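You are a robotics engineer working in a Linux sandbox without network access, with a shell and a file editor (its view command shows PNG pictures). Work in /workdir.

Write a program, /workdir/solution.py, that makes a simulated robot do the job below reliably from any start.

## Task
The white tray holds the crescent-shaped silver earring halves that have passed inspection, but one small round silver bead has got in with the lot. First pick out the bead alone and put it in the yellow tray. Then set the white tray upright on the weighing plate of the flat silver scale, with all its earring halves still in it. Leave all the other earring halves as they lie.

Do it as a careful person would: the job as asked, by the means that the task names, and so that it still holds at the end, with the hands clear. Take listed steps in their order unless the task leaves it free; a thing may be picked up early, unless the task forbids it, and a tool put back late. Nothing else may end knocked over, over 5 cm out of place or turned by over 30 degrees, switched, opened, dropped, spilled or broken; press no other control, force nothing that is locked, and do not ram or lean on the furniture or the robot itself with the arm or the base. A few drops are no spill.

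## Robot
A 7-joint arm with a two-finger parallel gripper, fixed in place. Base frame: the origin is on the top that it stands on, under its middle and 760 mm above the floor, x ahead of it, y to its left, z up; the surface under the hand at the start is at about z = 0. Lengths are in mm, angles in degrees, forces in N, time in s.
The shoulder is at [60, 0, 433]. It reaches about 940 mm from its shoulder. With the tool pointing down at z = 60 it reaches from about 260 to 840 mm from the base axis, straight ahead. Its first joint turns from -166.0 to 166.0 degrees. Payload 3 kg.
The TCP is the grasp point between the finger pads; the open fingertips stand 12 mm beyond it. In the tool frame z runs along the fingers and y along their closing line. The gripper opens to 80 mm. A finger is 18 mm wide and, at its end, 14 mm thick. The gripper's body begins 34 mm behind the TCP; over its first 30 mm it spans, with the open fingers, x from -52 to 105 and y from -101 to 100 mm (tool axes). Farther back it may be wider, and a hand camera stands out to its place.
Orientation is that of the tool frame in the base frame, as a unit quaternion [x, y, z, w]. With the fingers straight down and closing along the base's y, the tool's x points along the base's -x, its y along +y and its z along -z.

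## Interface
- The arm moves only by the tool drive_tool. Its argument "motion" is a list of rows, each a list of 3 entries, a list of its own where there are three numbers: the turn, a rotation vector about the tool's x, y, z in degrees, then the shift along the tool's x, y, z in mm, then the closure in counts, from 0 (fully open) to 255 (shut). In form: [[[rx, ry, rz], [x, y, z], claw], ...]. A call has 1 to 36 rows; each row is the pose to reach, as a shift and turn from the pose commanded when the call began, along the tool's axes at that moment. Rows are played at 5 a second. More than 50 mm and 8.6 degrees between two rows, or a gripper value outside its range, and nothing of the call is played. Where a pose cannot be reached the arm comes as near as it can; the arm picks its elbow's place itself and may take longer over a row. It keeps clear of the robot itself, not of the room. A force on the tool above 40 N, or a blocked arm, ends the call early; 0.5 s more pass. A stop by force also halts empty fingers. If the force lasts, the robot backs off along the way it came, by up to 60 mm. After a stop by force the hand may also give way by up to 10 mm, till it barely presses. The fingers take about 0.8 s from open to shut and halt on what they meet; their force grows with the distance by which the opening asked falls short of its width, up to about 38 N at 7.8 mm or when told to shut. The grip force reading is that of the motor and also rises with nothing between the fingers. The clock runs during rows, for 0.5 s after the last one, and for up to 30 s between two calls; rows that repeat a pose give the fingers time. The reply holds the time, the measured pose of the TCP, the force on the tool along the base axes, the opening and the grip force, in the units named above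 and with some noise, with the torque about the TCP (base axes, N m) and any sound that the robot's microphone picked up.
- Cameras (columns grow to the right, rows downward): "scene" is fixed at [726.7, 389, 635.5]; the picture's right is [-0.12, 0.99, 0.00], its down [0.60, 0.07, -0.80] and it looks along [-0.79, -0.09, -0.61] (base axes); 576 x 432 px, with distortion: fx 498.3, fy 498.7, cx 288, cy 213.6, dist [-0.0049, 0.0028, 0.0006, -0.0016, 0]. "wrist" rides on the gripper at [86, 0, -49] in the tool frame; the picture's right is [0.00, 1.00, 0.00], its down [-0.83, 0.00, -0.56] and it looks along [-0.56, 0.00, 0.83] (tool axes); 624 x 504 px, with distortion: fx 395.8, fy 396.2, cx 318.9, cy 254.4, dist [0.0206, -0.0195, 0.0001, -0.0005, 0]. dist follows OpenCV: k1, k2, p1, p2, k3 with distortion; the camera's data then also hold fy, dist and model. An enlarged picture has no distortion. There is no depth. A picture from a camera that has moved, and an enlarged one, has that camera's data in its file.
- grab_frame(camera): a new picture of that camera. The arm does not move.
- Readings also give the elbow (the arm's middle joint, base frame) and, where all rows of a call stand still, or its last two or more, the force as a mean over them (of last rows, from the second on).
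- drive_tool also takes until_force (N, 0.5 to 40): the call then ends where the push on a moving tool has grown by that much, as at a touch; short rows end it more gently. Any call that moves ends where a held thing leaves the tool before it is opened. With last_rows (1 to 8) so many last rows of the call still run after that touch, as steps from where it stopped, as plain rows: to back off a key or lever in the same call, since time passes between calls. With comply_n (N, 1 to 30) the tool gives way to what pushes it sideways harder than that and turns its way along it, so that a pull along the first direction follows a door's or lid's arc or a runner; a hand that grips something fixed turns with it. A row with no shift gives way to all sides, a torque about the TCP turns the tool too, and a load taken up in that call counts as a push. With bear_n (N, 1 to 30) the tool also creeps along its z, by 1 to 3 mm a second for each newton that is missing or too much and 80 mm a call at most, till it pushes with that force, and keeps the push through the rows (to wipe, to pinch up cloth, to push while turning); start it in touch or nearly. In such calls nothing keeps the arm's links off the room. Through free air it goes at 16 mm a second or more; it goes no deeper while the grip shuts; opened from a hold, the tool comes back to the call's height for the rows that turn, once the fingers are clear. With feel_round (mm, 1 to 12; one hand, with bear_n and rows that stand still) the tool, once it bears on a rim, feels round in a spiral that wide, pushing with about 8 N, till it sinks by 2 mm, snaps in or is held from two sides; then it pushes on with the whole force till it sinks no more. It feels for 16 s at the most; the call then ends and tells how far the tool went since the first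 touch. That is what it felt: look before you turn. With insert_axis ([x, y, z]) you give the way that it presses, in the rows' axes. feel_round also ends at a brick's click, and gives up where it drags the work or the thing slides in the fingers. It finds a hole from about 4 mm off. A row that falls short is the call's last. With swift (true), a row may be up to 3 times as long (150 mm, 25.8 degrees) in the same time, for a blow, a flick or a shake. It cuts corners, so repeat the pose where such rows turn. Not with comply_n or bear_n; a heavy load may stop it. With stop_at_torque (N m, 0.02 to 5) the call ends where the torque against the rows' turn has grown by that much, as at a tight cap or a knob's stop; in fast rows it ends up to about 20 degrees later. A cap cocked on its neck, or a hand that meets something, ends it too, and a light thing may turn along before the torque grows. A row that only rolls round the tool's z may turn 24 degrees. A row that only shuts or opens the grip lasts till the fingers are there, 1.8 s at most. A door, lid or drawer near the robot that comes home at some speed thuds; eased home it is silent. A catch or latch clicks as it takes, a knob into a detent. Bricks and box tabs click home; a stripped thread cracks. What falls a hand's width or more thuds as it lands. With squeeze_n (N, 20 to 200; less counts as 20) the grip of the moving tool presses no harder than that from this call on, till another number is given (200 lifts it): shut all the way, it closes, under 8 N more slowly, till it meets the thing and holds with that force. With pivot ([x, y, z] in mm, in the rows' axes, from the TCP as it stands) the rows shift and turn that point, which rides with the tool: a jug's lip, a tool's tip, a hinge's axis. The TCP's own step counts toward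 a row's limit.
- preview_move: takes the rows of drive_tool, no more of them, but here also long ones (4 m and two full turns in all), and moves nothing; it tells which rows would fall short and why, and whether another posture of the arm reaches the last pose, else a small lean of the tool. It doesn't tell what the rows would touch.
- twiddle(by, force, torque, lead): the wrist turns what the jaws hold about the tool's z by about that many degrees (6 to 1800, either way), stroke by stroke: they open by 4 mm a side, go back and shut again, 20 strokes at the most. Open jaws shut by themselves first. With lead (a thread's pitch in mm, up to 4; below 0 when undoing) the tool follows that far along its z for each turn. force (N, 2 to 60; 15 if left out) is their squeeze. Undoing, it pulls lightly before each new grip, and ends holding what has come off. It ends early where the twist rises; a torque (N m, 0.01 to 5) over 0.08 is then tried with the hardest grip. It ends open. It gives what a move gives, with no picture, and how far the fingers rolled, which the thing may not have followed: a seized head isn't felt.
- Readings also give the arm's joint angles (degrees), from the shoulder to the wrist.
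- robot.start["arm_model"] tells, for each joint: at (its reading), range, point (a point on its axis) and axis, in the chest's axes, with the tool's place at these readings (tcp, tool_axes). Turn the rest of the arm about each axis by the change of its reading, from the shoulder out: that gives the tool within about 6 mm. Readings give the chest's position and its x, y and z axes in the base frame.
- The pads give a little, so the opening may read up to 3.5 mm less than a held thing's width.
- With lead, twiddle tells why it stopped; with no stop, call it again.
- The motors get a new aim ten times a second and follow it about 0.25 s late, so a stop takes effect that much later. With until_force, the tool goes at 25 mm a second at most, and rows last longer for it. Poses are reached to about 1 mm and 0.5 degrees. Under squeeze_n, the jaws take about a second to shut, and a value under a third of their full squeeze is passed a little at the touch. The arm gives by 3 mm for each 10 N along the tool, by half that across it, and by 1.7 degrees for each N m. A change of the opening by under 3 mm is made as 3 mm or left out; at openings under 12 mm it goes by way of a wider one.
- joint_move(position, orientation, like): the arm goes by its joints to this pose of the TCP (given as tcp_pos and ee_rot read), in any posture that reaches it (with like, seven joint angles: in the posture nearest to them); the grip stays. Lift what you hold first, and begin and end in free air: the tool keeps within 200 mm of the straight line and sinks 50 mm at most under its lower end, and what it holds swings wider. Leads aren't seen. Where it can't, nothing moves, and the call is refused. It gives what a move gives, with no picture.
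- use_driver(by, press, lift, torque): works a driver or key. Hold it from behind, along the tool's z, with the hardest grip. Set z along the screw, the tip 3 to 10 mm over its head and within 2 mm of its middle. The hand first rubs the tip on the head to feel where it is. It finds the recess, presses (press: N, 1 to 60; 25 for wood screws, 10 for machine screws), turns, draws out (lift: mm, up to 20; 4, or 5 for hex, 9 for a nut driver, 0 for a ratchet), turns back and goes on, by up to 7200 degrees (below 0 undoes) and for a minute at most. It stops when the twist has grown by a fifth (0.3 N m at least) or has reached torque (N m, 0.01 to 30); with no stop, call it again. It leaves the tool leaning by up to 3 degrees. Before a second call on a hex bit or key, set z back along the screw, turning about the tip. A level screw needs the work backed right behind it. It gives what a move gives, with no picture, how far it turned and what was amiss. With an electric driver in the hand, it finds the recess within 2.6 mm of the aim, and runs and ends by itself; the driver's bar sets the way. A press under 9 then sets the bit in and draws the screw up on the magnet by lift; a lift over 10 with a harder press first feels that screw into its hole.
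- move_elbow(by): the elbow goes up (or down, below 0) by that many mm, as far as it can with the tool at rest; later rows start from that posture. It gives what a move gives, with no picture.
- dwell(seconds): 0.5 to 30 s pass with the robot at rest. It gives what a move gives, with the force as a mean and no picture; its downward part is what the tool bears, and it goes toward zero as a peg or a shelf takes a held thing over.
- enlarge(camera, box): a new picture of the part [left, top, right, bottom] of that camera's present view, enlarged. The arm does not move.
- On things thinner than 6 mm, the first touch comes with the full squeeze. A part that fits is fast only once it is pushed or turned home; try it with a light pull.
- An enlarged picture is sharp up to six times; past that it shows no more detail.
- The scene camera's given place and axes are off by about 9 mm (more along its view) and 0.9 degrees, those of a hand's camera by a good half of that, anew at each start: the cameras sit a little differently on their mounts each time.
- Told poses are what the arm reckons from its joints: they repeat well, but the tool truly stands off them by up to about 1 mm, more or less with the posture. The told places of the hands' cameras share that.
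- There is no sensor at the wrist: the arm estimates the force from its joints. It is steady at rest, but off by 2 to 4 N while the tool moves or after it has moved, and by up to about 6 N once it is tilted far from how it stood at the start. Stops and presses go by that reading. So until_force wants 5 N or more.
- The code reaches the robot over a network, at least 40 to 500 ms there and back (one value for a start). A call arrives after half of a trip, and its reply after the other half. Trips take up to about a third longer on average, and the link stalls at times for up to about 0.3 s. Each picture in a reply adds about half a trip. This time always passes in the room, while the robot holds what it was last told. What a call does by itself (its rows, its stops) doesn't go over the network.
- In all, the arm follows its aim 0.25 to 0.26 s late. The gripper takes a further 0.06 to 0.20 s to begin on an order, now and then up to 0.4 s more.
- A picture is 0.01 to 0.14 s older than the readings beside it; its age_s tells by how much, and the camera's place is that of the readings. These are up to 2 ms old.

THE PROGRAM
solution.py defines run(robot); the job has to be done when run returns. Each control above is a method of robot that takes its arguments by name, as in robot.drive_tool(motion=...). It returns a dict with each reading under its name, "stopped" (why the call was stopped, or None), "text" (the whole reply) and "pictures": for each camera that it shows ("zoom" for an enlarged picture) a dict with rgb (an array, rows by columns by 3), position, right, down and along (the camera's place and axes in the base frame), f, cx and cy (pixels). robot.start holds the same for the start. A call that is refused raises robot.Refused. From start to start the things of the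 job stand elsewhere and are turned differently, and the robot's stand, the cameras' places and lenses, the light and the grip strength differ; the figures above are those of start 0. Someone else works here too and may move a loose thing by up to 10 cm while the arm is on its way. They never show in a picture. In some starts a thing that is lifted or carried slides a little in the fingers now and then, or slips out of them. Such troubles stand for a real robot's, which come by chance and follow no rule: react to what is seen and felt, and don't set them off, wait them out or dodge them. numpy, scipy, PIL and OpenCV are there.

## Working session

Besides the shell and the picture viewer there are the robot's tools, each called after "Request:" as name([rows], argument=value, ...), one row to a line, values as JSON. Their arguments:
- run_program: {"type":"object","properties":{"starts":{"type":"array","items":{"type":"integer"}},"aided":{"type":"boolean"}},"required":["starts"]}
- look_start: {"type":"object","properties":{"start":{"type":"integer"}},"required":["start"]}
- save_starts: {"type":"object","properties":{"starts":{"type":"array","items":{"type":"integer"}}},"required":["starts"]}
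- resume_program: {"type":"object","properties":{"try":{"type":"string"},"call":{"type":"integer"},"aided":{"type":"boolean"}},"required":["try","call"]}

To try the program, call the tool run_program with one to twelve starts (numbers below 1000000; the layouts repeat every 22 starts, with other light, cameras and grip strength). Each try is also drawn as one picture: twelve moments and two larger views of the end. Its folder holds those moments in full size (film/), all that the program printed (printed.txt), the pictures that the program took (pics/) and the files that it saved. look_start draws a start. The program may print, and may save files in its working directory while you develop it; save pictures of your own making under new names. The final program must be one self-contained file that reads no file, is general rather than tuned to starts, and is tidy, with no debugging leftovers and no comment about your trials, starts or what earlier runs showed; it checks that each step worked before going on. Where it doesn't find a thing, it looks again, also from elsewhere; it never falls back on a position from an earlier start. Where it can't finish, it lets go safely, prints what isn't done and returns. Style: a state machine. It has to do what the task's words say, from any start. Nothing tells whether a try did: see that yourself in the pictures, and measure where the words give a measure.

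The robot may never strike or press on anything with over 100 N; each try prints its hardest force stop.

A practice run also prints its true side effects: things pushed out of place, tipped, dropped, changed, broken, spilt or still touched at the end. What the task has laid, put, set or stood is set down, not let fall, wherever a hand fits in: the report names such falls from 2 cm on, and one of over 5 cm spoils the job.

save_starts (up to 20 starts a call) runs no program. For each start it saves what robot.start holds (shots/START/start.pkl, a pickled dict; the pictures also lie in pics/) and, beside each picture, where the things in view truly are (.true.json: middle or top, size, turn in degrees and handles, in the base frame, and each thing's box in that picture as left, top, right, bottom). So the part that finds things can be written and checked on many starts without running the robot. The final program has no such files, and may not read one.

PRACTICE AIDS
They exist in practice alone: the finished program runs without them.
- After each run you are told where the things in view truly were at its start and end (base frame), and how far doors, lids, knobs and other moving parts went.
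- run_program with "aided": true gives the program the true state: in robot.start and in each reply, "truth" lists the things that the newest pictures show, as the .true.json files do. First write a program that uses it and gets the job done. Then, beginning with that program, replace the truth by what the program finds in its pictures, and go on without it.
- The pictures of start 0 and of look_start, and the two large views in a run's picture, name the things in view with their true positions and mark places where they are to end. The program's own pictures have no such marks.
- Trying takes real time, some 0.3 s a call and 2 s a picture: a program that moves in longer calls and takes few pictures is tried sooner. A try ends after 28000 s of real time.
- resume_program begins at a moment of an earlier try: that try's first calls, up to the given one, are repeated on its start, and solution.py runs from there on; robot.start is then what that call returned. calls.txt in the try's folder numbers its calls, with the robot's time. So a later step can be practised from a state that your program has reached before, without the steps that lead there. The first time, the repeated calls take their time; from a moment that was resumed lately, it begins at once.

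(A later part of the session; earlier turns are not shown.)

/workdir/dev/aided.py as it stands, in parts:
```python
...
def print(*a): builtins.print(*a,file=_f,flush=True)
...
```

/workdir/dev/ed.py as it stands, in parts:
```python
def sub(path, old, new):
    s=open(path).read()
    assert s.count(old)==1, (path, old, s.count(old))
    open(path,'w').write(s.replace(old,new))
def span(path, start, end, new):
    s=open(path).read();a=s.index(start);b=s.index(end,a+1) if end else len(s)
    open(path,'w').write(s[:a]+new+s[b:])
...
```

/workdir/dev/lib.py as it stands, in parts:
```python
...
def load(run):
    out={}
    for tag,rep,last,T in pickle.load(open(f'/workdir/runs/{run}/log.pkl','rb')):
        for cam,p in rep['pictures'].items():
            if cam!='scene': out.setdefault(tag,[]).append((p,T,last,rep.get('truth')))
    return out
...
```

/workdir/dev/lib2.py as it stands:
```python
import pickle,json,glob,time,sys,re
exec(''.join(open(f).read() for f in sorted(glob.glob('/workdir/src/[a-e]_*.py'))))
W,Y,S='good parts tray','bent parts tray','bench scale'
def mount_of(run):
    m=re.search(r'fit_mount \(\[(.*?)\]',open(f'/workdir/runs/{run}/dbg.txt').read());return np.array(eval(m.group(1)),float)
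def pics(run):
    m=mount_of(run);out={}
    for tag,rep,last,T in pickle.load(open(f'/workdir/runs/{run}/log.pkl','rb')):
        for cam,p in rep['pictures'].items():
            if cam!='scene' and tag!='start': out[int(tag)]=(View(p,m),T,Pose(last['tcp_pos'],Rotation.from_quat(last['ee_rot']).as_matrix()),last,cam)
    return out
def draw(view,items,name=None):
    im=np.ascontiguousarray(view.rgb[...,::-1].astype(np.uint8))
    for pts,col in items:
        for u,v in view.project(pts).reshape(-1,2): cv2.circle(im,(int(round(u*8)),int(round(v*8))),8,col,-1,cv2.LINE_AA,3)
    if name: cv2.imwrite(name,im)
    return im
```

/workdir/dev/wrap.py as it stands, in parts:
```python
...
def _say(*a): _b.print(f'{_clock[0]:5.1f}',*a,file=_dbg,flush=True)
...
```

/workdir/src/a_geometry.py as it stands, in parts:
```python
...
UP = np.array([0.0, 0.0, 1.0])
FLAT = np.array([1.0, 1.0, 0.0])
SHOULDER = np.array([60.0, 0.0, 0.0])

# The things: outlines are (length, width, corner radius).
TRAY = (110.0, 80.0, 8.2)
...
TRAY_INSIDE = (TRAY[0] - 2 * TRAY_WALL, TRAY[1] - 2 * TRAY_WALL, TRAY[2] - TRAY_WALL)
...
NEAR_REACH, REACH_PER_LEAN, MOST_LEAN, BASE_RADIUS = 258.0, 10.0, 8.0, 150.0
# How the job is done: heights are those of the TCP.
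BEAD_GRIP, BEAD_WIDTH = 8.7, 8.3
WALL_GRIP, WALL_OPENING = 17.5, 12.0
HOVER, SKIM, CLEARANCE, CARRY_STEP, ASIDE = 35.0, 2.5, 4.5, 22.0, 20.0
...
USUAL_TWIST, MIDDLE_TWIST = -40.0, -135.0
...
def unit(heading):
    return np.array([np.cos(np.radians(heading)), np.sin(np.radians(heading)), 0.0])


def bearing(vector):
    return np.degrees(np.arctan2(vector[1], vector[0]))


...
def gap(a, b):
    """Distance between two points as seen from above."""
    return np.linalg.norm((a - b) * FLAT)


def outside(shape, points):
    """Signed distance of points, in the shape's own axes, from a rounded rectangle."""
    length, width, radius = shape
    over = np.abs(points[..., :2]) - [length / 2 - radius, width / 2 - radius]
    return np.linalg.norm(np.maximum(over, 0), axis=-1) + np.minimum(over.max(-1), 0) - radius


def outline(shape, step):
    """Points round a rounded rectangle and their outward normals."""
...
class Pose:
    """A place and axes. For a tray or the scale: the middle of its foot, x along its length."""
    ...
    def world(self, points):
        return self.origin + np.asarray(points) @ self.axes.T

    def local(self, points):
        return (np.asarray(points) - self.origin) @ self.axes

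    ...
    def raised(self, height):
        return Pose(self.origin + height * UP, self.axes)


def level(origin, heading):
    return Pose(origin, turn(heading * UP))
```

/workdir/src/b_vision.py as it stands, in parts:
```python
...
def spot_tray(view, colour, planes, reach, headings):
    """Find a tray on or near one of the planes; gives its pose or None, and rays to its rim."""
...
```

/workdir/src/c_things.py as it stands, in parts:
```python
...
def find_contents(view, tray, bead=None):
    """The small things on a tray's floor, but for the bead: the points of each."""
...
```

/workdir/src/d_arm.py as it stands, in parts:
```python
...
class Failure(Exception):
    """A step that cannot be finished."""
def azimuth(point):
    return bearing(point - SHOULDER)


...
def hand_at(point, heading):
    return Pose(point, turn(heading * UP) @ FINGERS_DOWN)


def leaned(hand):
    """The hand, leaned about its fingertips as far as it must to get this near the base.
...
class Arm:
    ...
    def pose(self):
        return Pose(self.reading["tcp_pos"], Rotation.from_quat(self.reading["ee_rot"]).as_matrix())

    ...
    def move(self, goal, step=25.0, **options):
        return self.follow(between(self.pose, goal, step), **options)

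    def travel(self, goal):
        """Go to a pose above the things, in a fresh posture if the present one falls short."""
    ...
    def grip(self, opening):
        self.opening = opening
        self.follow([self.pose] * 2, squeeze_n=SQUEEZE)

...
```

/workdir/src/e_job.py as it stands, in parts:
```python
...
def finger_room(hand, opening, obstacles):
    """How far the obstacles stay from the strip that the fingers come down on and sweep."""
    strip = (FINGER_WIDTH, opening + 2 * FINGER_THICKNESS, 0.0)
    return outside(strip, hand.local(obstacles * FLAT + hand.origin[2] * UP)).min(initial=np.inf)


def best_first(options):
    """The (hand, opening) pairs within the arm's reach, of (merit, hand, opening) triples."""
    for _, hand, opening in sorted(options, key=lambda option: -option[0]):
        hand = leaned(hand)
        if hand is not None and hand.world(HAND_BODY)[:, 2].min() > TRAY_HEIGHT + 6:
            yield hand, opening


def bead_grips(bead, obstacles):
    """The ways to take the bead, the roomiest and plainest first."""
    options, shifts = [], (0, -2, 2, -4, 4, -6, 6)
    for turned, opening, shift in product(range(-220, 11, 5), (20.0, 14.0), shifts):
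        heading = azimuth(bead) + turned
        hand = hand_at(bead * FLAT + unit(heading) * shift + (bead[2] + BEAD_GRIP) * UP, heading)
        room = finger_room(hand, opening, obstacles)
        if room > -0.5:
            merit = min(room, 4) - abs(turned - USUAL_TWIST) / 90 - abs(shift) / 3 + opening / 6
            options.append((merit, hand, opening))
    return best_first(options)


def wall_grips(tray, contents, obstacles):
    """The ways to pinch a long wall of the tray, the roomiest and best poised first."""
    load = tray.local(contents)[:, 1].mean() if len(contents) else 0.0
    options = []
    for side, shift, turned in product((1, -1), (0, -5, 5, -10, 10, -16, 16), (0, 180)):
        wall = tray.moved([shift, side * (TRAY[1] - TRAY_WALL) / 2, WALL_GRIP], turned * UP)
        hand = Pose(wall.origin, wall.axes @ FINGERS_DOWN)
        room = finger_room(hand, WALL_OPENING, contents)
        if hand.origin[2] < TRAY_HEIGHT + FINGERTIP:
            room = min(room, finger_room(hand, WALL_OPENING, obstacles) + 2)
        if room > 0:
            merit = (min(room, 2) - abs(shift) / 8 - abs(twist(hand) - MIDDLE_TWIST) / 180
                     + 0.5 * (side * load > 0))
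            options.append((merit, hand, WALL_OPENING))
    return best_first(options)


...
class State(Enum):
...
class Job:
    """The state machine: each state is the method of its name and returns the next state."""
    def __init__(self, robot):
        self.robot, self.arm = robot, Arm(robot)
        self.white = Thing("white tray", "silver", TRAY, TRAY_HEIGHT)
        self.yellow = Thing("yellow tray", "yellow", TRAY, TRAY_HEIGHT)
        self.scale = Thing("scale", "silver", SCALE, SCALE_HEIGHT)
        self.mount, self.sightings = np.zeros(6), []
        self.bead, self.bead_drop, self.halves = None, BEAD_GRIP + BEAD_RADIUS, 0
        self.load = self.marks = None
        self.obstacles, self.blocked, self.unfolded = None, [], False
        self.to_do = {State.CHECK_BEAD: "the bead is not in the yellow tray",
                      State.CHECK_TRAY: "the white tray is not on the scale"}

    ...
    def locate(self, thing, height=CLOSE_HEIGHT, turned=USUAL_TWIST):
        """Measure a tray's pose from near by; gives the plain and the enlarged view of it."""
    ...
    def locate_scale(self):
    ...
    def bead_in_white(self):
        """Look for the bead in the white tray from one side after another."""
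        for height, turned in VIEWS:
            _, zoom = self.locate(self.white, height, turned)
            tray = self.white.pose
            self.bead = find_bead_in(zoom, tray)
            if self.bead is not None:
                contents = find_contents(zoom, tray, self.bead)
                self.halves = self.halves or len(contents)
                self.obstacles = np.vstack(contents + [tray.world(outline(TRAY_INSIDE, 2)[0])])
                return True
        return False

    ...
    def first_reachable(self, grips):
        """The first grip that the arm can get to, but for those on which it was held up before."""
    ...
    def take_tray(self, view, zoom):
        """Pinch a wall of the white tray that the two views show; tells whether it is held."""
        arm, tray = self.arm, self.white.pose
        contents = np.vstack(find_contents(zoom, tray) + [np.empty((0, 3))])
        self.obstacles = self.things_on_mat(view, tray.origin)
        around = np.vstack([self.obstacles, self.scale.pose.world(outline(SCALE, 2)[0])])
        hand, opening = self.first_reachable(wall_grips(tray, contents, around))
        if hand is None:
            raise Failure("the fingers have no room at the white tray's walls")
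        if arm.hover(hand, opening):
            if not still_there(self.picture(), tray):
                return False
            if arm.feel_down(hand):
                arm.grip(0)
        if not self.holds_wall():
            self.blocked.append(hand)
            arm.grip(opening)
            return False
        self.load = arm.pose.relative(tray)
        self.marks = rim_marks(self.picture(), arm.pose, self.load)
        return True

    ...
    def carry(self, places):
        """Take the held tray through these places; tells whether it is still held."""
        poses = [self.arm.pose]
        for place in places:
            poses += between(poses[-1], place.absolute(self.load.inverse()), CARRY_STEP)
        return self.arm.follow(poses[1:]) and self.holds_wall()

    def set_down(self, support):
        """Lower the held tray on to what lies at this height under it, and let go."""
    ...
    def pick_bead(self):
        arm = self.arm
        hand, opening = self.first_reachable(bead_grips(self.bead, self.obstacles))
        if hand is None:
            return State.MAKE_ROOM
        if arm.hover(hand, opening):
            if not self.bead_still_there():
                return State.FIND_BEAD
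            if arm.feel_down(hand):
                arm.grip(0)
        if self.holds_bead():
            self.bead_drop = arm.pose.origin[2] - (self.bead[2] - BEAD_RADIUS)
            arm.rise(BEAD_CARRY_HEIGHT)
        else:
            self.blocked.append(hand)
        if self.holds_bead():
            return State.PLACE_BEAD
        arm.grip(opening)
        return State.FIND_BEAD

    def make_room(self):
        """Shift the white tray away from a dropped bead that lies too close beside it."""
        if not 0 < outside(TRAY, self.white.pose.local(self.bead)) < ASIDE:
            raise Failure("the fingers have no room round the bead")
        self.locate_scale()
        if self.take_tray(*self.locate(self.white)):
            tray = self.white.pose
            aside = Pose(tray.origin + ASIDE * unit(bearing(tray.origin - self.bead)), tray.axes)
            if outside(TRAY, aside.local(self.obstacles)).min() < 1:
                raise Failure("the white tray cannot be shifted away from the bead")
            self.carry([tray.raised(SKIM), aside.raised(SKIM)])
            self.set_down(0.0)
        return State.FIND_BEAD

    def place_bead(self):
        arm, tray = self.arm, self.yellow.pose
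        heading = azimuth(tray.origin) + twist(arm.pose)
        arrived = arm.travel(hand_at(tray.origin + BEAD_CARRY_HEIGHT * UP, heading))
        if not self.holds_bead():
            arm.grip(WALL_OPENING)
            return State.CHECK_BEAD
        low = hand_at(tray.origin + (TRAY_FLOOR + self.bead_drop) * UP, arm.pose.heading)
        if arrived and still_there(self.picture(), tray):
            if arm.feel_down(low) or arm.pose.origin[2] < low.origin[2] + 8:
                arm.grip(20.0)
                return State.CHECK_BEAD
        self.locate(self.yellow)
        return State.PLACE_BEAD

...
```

View /workdir/runs/043_start215/film.png

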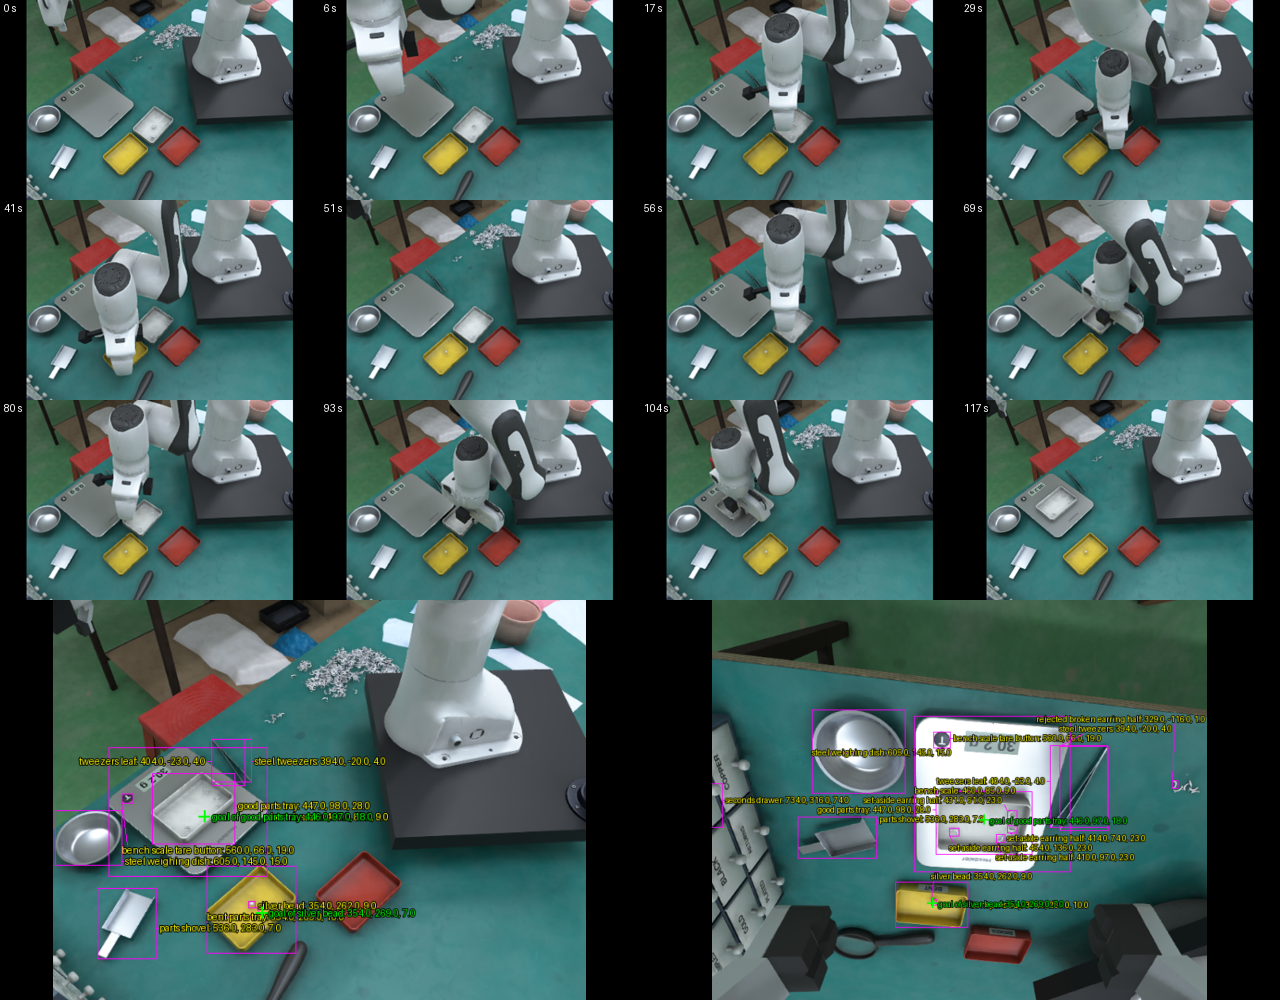

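```bash
cd /workdir; cat > dev/tring.py <<'EOF'
exec(open('/workdir/dev/lib2.py').read())
from multiprocessing import Pool
cv2.setNumThreads(1)
def one(run):
    txt=open(f'/workdir/runs/{run}/dbg.txt').read()
    m=re.search(r'pic (\d+) *\n.*spot_tray.*\n.*settled P\(([-\d.]+),([-\d.]+),([-\d.]+) h([-\d.]+).*\n.*find_bead \[(.*?)\]',txt)
    P=pics(run);v=P[int(m.group(1))][0]
    tray=level([float(m.group(2)),float(m.group(3)),0],float(m.group(5)));bead=np.array(eval(m.group(6)))
    contents=find_contents(v,tray,bead);C=np.vstack(contents)
    obs=np.vstack(contents+[tray.world(outline(TRAY_INSIDE,2)[0])])
    rows=[]
    for y in range(32,-33,-4):
        r=''
        for x in range(-48,49,3):
            b=tray.world([x,y,8.5])
            if outside(TRAY_INSIDE,np.array([x,y,0.]))>-4.5: r+=' '
            elif np.linalg.norm((C-b)[:,:2],axis=1).min()<5.5: r+='h'
            else:
                ok=next(bead_grips(b,obs),None) is not None
                ring=abs(gap(b,bead)-30)<2
                r+=('o' if ring else '.') if ok else ('X' if ring else '#')
        rows.append(r)
    return rows
runs=['043_start213','043_start214','043_start243','043_start246']
with Pool(2) as p: out=p.map(one,runs)
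print(runs)
for rs in zip(*out): print(' | '.join(rs))
EOF
time python3 dev/tring.py
```

```text
['043_start213', '043_start214', '043_start243', '043_start246']
####hhhhhh###XXXoooXXX##hhhh##### | ###hhhhhhh###XXXoooXXX##hhhh##### | ####hhhhhh###XoooooXXX##hhhh##### | ######....#######################
###hhhhhhh#XX##....###XXhhhhhhh## | ###hhhhhhh#XX##....###XXhhhhhhh## | ###hhhhh###oo......###XXhhhhhhh## | ######......##XXXX###############
####hhhhhhX#..........##hhhhhhh## | ####hhhhhhX...........##hhhhhhhh# | ####hhhh#XX............#hhhhhhh## | #####.....oooo.##XXXX############
#hhhh#hhhh..............hhhhhhh## | #hhhh#hhhh..............hhhhhhh## | #hhhh###Xo..............hhhhhhh## | ####....ooo..........oo###hhhhh##
hhhhhh##o................hhhhh### | hhhhhh##o................hhhhh### | hhhhhh#.o................hhhhh### | .......oo.............oo#hhhhhh##
hhhhhhhXo.................oo##### | hhhhhhhXo.................oo##### | hhhhhhhoo.................oo##### | ......oo...............oohhhhhhhh
hhhhhhhX...................o.#### | hhhhhhhX...................o.#### | hhhhhhho...................o.#### | ......o.................ohhhhhhhh
hhh#hh#X...................o.#### | hhh#hh#X...................o.#### | hhh#hh.o...................o.#### | .....oo..................Xhhhhhh#
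######.o...................o..### | ######.o...................o..### | ######.o...................o..### | #####o...................X#######
#hhhhhho...................o..... | #hhhhhhoo..................o..... | ####hh#oo.................oo..... | #####o...................X#hh#hhh
hhhhhhhoo.................oo..... | hhhhhhh.o.................o...... | ###hhhh.o.................o...... | #####o...................Xhhhhhhh
hhhhhhh.oo...............oo...... | hhhhhhhhoo...............oo...... | ###hhhhhoo...............oo...... | #####oo..................Xhhhhhhh
##hhhhh..oo.............oo....... | ##hhhhhh.oo.............oo....... | ##hhhhhh.oo.............oo....... | ###hhhhh................o##hhhhhh
##hhhhh###oo...........oo....#### | ##hhhhh...oo...........oo....#### | ##hhhhh...oo...........oo....#### | ##hhhhhhh######.#.#.###hhhh#hhhh#
##########..ooo.....ooo.....##### | ######......oooo...oooo.....##### | ######......oooo...oooo.....##### | #hhhhhhhh#############Xhhhhhh####
##########.....ooooo.......###### | ######..........ooo........###### | #######.........ooo........###### | ##hhhhhhhXX#########XXXhhhhhhh###
##########.................###### | ######.....................###### | ######.....................###### | #####hhhh##XXXXXXXXXX##hhhhhh####
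real	0m55.770s
user	1m46.881s
sys	0m0.337s
```

```bash
cd /workdir; cat > dev/tmoves.py <<'EOF'
import glob,re,numpy as np
seen=set()
for f in sorted(glob.glob('/workdir/runs/*/dbg.txt')):
    t=open(f).read();run=f.split('/')[-2]
    cut=t.find('pick_bead State.PLACE');t=t[:cut] if cut>0 else t
    b=[np.array(eval(x)) for x in re.findall(r'find_bead (\[[-\d., ]+\])',t)]
    h=re.findall(r'settled P\(([-\d.]+),([-\d.]+),[-\d.]+ h([-\d.]+)',t)
    if len(b)>1 and h and np.linalg.norm(b[-1]-b[0])>5:
        a=np.radians(float(h[-1][2]));d=(b[-1]-b[0])[:2]
        print(run,np.round(np.linalg.norm(d),1),'dir in base',np.round(np.degrees(np.arctan2(d[1],d[0]))),'in tray',np.round(np.degrees(np.arctan2(d[1],d[0])-a)))
EOF
python3 dev/tmoves.py; python3 - <<'EOF'
import json,glob
for f in sorted(glob.glob('/workdir/shots/*/pics/*.true.json')+glob.glob('/workdir/shots/*/*.true.json'))[:6]:
    d=json.load(open(f));d=d if isinstance(d,list) else d.get('things',d)
    for t in d:
        if 'set-aside' in t['name']: print(t)
EOF
```

```text
032_start6 29.7 dir in base -5.0 in tray -53.0
042_start209 29.8 dir in base 11.0 in tray -37.0
042_start220 30.5 dir in base 77.0 in tray -16.0
042_start242 29.1 dir in base 62.0 in tray -31.0
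{'name': 'set-aside earring half', 'centre': [39.0, 346.0, 5.0], 'size': [13.0, 14.0, 3.0], 'yaw': -50.0, 'tilt': 0, 'foot_top_z': [4.0, 7.0]}
{'name': 'set-aside earring half', 'centre': [39.0, 346.0, 5.0], 'size': [13.0, 14.0, 3.0], 'yaw': -50.0, 'tilt': 0, 'foot_top_z': [4.0, 7.0], 'box': [174, 294, 184, 301]}
{'name': 'set-aside earring half', 'centre': [39.0, 346.0, 5.0], 'size': [13.0, 14.0, 3.0], 'yaw': -50.0, 'tilt': 0, 'foot_top_z': [4.0, 7.0]}
{'name': 'set-aside earring half', 'centre': [39.0, 346.0, 5.0], 'size': [13.0, 14.0, 3.0], 'yaw': -50.0, 'tilt': 0, 'foot_top_z': [4.0, 7.0], 'box': [126, 64, 143, 80]}
{'name': 'set-aside earring half', 'centre': [308.0, 253.0, 5.0], 'size': [13.0, 14.0, 3.0], 'yaw': -95.0, 'tilt': 0, 'foot_top_z': [4.0, 7.0]}
{'name': 'set-aside earring half', 'centre': [263.0, 213.0, 5.0], 'size': [13.0, 14.0, 3.0], 'yaw': -165.0, 'tilt': 0, 'foot_top_z': [4.0, 7.0]}
{'name': 'set-aside earring half', 'centre': [270.0, 189.0, 5.0], 'size': [13.0, 14.0, 3.0], 'yaw': 115.0, 'tilt': 0, 'foot_top_z': [4.0, 7.0]}
{'name': 'set-aside earring half', 'centre': [289.0, 175.0, 5.0], 'size': [13.0, 14.0, 3.0], 'yaw': 45.0, 'tilt': 0, 'foot_top_z': [4.0, 7.0]}
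{'name': 'set-aside earring half', 'centre': [308.0, 253.0, 5.0], 'size': [13.0, 14.0, 3.0], 'yaw': -95.0, 'tilt': 0, 'foot_top_z': [4.0, 7.0], 'box': [81, 132, 95, 146]}
{'name': 'set-aside earring half', 'centre': [263.0, 213.0, 5.0], 'size': [13.0, 14.0, 3.0], 'yaw': -165.0, 'tilt': 0, 'foot_top_z': [4.0, 7.0], 'box': [16, 84, 27, 97]}
{'name': 'set-aside earring half', 'centre': [270.0, 189.0, 5.0], 'size': [13.0, 14.0, 3.0], 'yaw': 115.0, 'tilt': 0, 'foot_top_z': [4.0, 7.0], 'box': [-1, 88, 9, 102]}
{'name': 'set-aside earring half', 'centre': [289.0, 175.0, 5.0], 'size': [13.0, 14.0, 3.0], 'yaw': 45.0, 'tilt': 0, 'foot_top_z': [4.0, 7.0], 'box': [-2, 114, 4, 124]}
```

```bash
cd /workdir; cp -r src src_v3; cat dev/fault_wall.py; cat dev/build.sh; cat dev/ed.py; sed -n 1,200p runs/038_start3/printed.txt | tail -3
```

```text
_pb=Job.place_bead;_once=[]
def _pb2(s):
    # put the bead back into the white tray next to a wall, then forget about it
    if not _once:
        _once.append(1)
        W=s.white.pose
        out=unit(azimuth(W.origin))
        sx=np.sign(W.axes[:,0]@out); sy=np.sign(W.axes[:,1]@unit(azimuth(W.origin)-90))
        spot=W.world(np.array(SPOT,float)*[sx,sy,1])
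        s.arm.travel(hand_at(spot+45*UP,s.arm.pose.heading))
        s.arm.move(hand_at(spot+(20+13)*UP,s.arm.pose.heading))
        s.arm.grip(14)
        _say('FAULT injected')
        return State.FIND_BEAD
    return _pb(s)
Job.place_bead=_pb2
import random
SPOT=None
_run0=run
def run(robot):
    global SPOT
    k=int(abs(robot.start['tcp_pos'][0]))%3
    SPOT=[(47,8,0),(15,32,0),(40,27,0)][k]
    _say('spot',SPOT)
    _run0(robot)
cd /workdir; cat src/[a-e]_*.py > solution.py; for x in "$@"; do cat dev/$x.py >> solution.py; done; python3 -m pyflakes solution.py 2>/dev/null; python3 -c "import ast;ast.parse(open('/workdir/solution.py').read())"; wc -l solution.py
def sub(path, old, new):
    s=open(path).read()
    assert s.count(old)==1, (path, old, s.count(old))
    open(path,'w').write(s.replace(old,new))
def span(path, start, end, new):
    s=open(path).read();a=s.index(start);b=s.index(end,a+1) if end else len(s)
    open(path,'w').write(s[:a]+new+s[b:])
A,B,C,D,E=[f'/workdir/src/{n}.py' for n in 'a_geometry b_vision c_things d_arm e_job'.split()]
Stopped: the fingers have no room round the bead.
Not done: the bead is not in the yellow tray; the white tray is not on the scale.
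```

```bash
cd /workdir; python3 - <<'EOF'
exec(open('/workdir/dev/ed.py').read())
sub(A,"BEAD_GRIP, BEAD_WIDTH = 8.7, 8.3","BEAD_GRIP, BEAD_WIDTH, OVER_HALVES = 8.7, 8.3, 1.6")
span(E,"def bead_grips(","def wall_grips(",'''def bead_grips(bead, obstacles, halves):
    """The ways to take the bead, the roomiest and plainest first.

    Last come those that keep the fingertips just above the halves that lie in their way.
    """
    options, shifts = [], (0, -2, 2, -4, 4, -6, 6)
    for turned, opening, shift in product(range(-220, 11, 5), (20.0, 14.0), shifts):
        heading = azimuth(bead) + turned
        hand = hand_at(bead * FLAT + unit(heading) * shift + (bead[2] + BEAD_GRIP) * UP, heading)
        room, spare = (finger_room(hand, opening, points) for points in (obstacles, halves))
        ease = opening / 6 - abs(turned - USUAL_TWIST) / 90 - abs(shift) / 3
        if min(room, spare) > -0.5:
            options.append((min(room, spare, 4) + ease, hand, opening))
        elif room > -0.5:
            options.append((min(room, 4) + ease + spare / 2 - 12, hand.raised(OVER_HALVES), opening))
    return best_first(options)


''')
sub(A,"SHOULDER = np.array([60.0, 0.0, 0.0])\n","SHOULDER = np.array([60.0, 0.0, 0.0])\nNO_POINTS = np.empty((0, 3))\n")
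sub(E,'''        self.obstacles, self.blocked, self.unfolded = None, [], False
''','''        self.obstacles = self.contents = NO_POINTS
        self.blocked, self.unfolded = [], False
''')
sub(E,'''                self.obstacles = np.vstack(contents + [tray.world(outline(TRAY_INSIDE, 2)[0])])
''','''                self.contents = np.vstack(contents + [NO_POINTS])
                self.obstacles = tray.world(outline(TRAY_INSIDE, 2)[0])
''')
sub(E,"find_contents(zoom, tray) + [np.empty((0, 3))]","find_contents(zoom, tray) + [NO_POINTS]")
sub(E,"self.first_reachable(bead_grips(self.bead, self.obstacles))","self.first_reachable(bead_grips(self.bead, self.obstacles, self.contents))")
span(E,"    def make_room(","    def place_bead(",'''    def make_room(self):
        """Shift the white tray off a dropped bead close beside it, or out from the robot's base."""
        beside = outside(TRAY, self.white.pose.local(self.bead))
        if 0 < beside < ASIDE:
            away_from = self.bead
        elif beside < 0 and gap(self.bead, SHOULDER) < NEAR_REACH:
            away_from = SHOULDER
        else:
            raise Failure("the fingers have no room round the bead")
        self.locate_scale()
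        if self.take_tray(*self.locate(self.white)):
            tray = self.white.pose
            aside = Pose(tray.origin + ASIDE * unit(bearing(tray.origin - away_from)), tray.axes)
            if outside(TRAY, aside.local(self.obstacles)).min() < 1:
                raise Failure("the white tray cannot be shifted to make room for the fingers")
            self.carry([tray.raised(SKIM), aside.raised(SKIM)])
            self.set_down(0.0)
        return State.FIND_BEAD

''')
EOF
cat > dev/tring.py <<'EOF'
exec(open('/workdir/dev/lib2.py').read())
from multiprocessing import Pool
cv2.setNumThreads(1)
def one(arg):
    run,out=arg
    txt=open(f'/workdir/runs/{run}/dbg.txt').read()
    m=re.search(r'pic (\d+) *\n.*spot_tray.*\n.*settled P\(([-\d.]+),([-\d.]+),([-\d.]+) h([-\d.]+).*\n.*find_bead \[(.*?)\]',txt)
    P=pics(run);v=P[int(m.group(1))][0]
    tray=level([float(m.group(2)),float(m.group(3)),0],float(m.group(5)));bead=np.array(eval(m.group(6)))
    contents=find_contents(v,tray,bead);C=np.vstack(contents)
    d=out*unit(azimuth(tray.origin));C=C+d;bead=bead+d;tray=Pose(tray.origin+d,tray.axes)
    obs=tray.world(outline(TRAY_INSIDE,2)[0])
    rows=[]
    for y in range(32,-33,-4):
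        r=''
        for x in range(-48,49,4):
            b=tray.world([x,y,8.5])
            if outside(TRAY_INSIDE,np.array([x,y,0.]))>-4.5: r+=' '
            elif np.linalg.norm((C-b)[:,:2],axis=1).min()<5.5: r+='h'
            else:
                g=next(bead_grips(b,obs,C),None)
                r+='#' if g is None else '^' if finger_room(g[0],g[1],C)<-0.6 else '.'
        rows.append(r)
    return rows
runs=[('043_start213',0),('043_start243',0),('043_start246',0),('043_start246',20)]
with Pool(2) as p: out=p.map(one,runs)
print(runs)
for rs in zip(*out): print(' | '.join(rs))
EOF
time python3 dev/tring.py
```

```text
[('043_start213', 0), ('043_start243', 0), ('043_start246', 0), ('043_start246', 20)]
###hhhhh^^^^..^^^^hhh#### | ###hhhhh^^....^^^^hhh#### | #####...################# | #####........############
###hhhhh^^^...^^^^hhhhhh# | ###hhh^^......^^^^hhhhhh# | ####.....################ | ####..........###########
###hhhhh^........^hhhhhh# | ###hhh^^.........^hhhhhh# | ####.......############## | ####.............^#######
#hhhhhh...........hhhhh## | #hhh^^^...........hhhhh## | ###...............^^hhh## | ###...............^^hhh##
hhhhh^.............hhhh^^ | hhhhh..............hhhh^^ | ..................^hhhh## | ..................^hhhh##
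hhhhh^...............^^^^ | hhhhh^...............^^^^ | ...................hhhhhh | ...................hhhhhh
hhhhh^................^^^ | hhhhh^................^^^ | ...................hhhhhh | ...................hhhhhh
hhhhh^................^^^ | hh^h^.................^^^ | ...................^hhhh# | ...................^hhhh#
^^^^^.................^^^ | ^^^^^.................^^^ | ^^^^...............^^^### | ^^^^...............^^^^^#
^hhhh.................... | ^^^hh.................... | ^^^^...............^hhhhh | ^^^^...............^hhhhh
hhhhhh................... | ^^hhhh................... | ^^^^...............^hhhhh | ^^^^...............^hhhhh
hhhhhh................... | ^^hhhh................... | ^^^^h..............^hhhhh | ^^^^h..............^hhhhh
#^hhhh................... | ^^hhhh................... | ^^hhhh.............^hhhhh | ^^hhhh.............^hhhhh
##hhh^^^..............### | ##hhh^................### | #hhhhhh^^^^^#####hhh#hhh# | #hhhhhh..........hhh#hhh#
####^^^^.............#### | ####^................#### | #hhhhhh##########hhhhh### | #hhhhhh^^...#####hhhhh###
#####^^..............#### | ####^................#### | #hhhhhh##########hhhhh### | #hhhhhh^^^^.#####hhhhh###
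######^.............##### | #####...............##### | ####hhh##########hhhhh### | ####hhh^^^^######hhhhh###
real	0m49.412s
user	1m35.142s
sys	0m0.366s
```

```bash
cd /workdir; cat > dev/fault_tight.py <<'EOF'

_pb=Job.place_bead;_once=[]
def _pb2(s):
    # put the bead back into the white tray at a cramped spot, then forget about it
    if not _once:
        _once.append(1)
        W=s.white.pose
        sg=1 if W.local(s.contents)[:,0].mean()<0 else -1
        tight=gap(W.origin,SHOULDER)<240
        spot=[(5,-31,0),(5,31,0)][K%2] if tight else [(-12,30,0),(19,30,0),(-34,-1,0),(45,8,0)][K%4]
        _say('spot',spot)
        spot=W.world(np.array(spot,float)*[sg,sg,1])
        s.arm.travel(leaned(hand_at(spot+45*UP,s.arm.pose.heading)))
        s.arm.move(leaned(hand_at(spot+(20+13)*UP,s.arm.pose.heading)))
        s.arm.grip(14)
        _say('FAULT injected')
        return State.FIND_BEAD
    return _pb(s)
Job.place_bead=_pb2
K=0
_run0=run
def run(robot):
    global K
    K=int(abs(robot.start['tcp_pos'][0]))
    _run0(robot)
EOF
sh dev/build.sh wrap fault_tight; python3 - <<'EOF'
import pickle,glob,re
for f in sorted(glob.glob('/workdir/runs/04[123]*/log.pkl')):
    st=pickle.load(open(f,'rb'))[0][1];n=int(re.search(r'start(\d+)',f).group(1));print((n,n%22,int(abs(st['tcp_pos'][0]))%4),end=' ')
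EOF
```

```text
1244 solution.py
(198, 0, 0) (199, 1, 0) (200, 2, 2) (201, 3, 3) (202, 4, 3) (203, 5, 2) (204, 6, 1) (205, 7, 2) (206, 8, 3) (207, 9, 1) (199, 1, 0) (208, 10, 2) (209, 11, 2) (210, 12, 3) (211, 13, 0) (212, 14, 3) (220, 0, 1) (221, 1, 2) (224, 4, 1) (242, 0, 1) (213, 15, 3) (214, 16, 0) (215, 17, 0) (216, 18, 2) (217, 19, 0) (218, 20, 3) (219, 21, 2) (222, 2, 3) (223, 3, 2) (243, 1, 3) (246, 4, 0) (268, 4, 2) 
```

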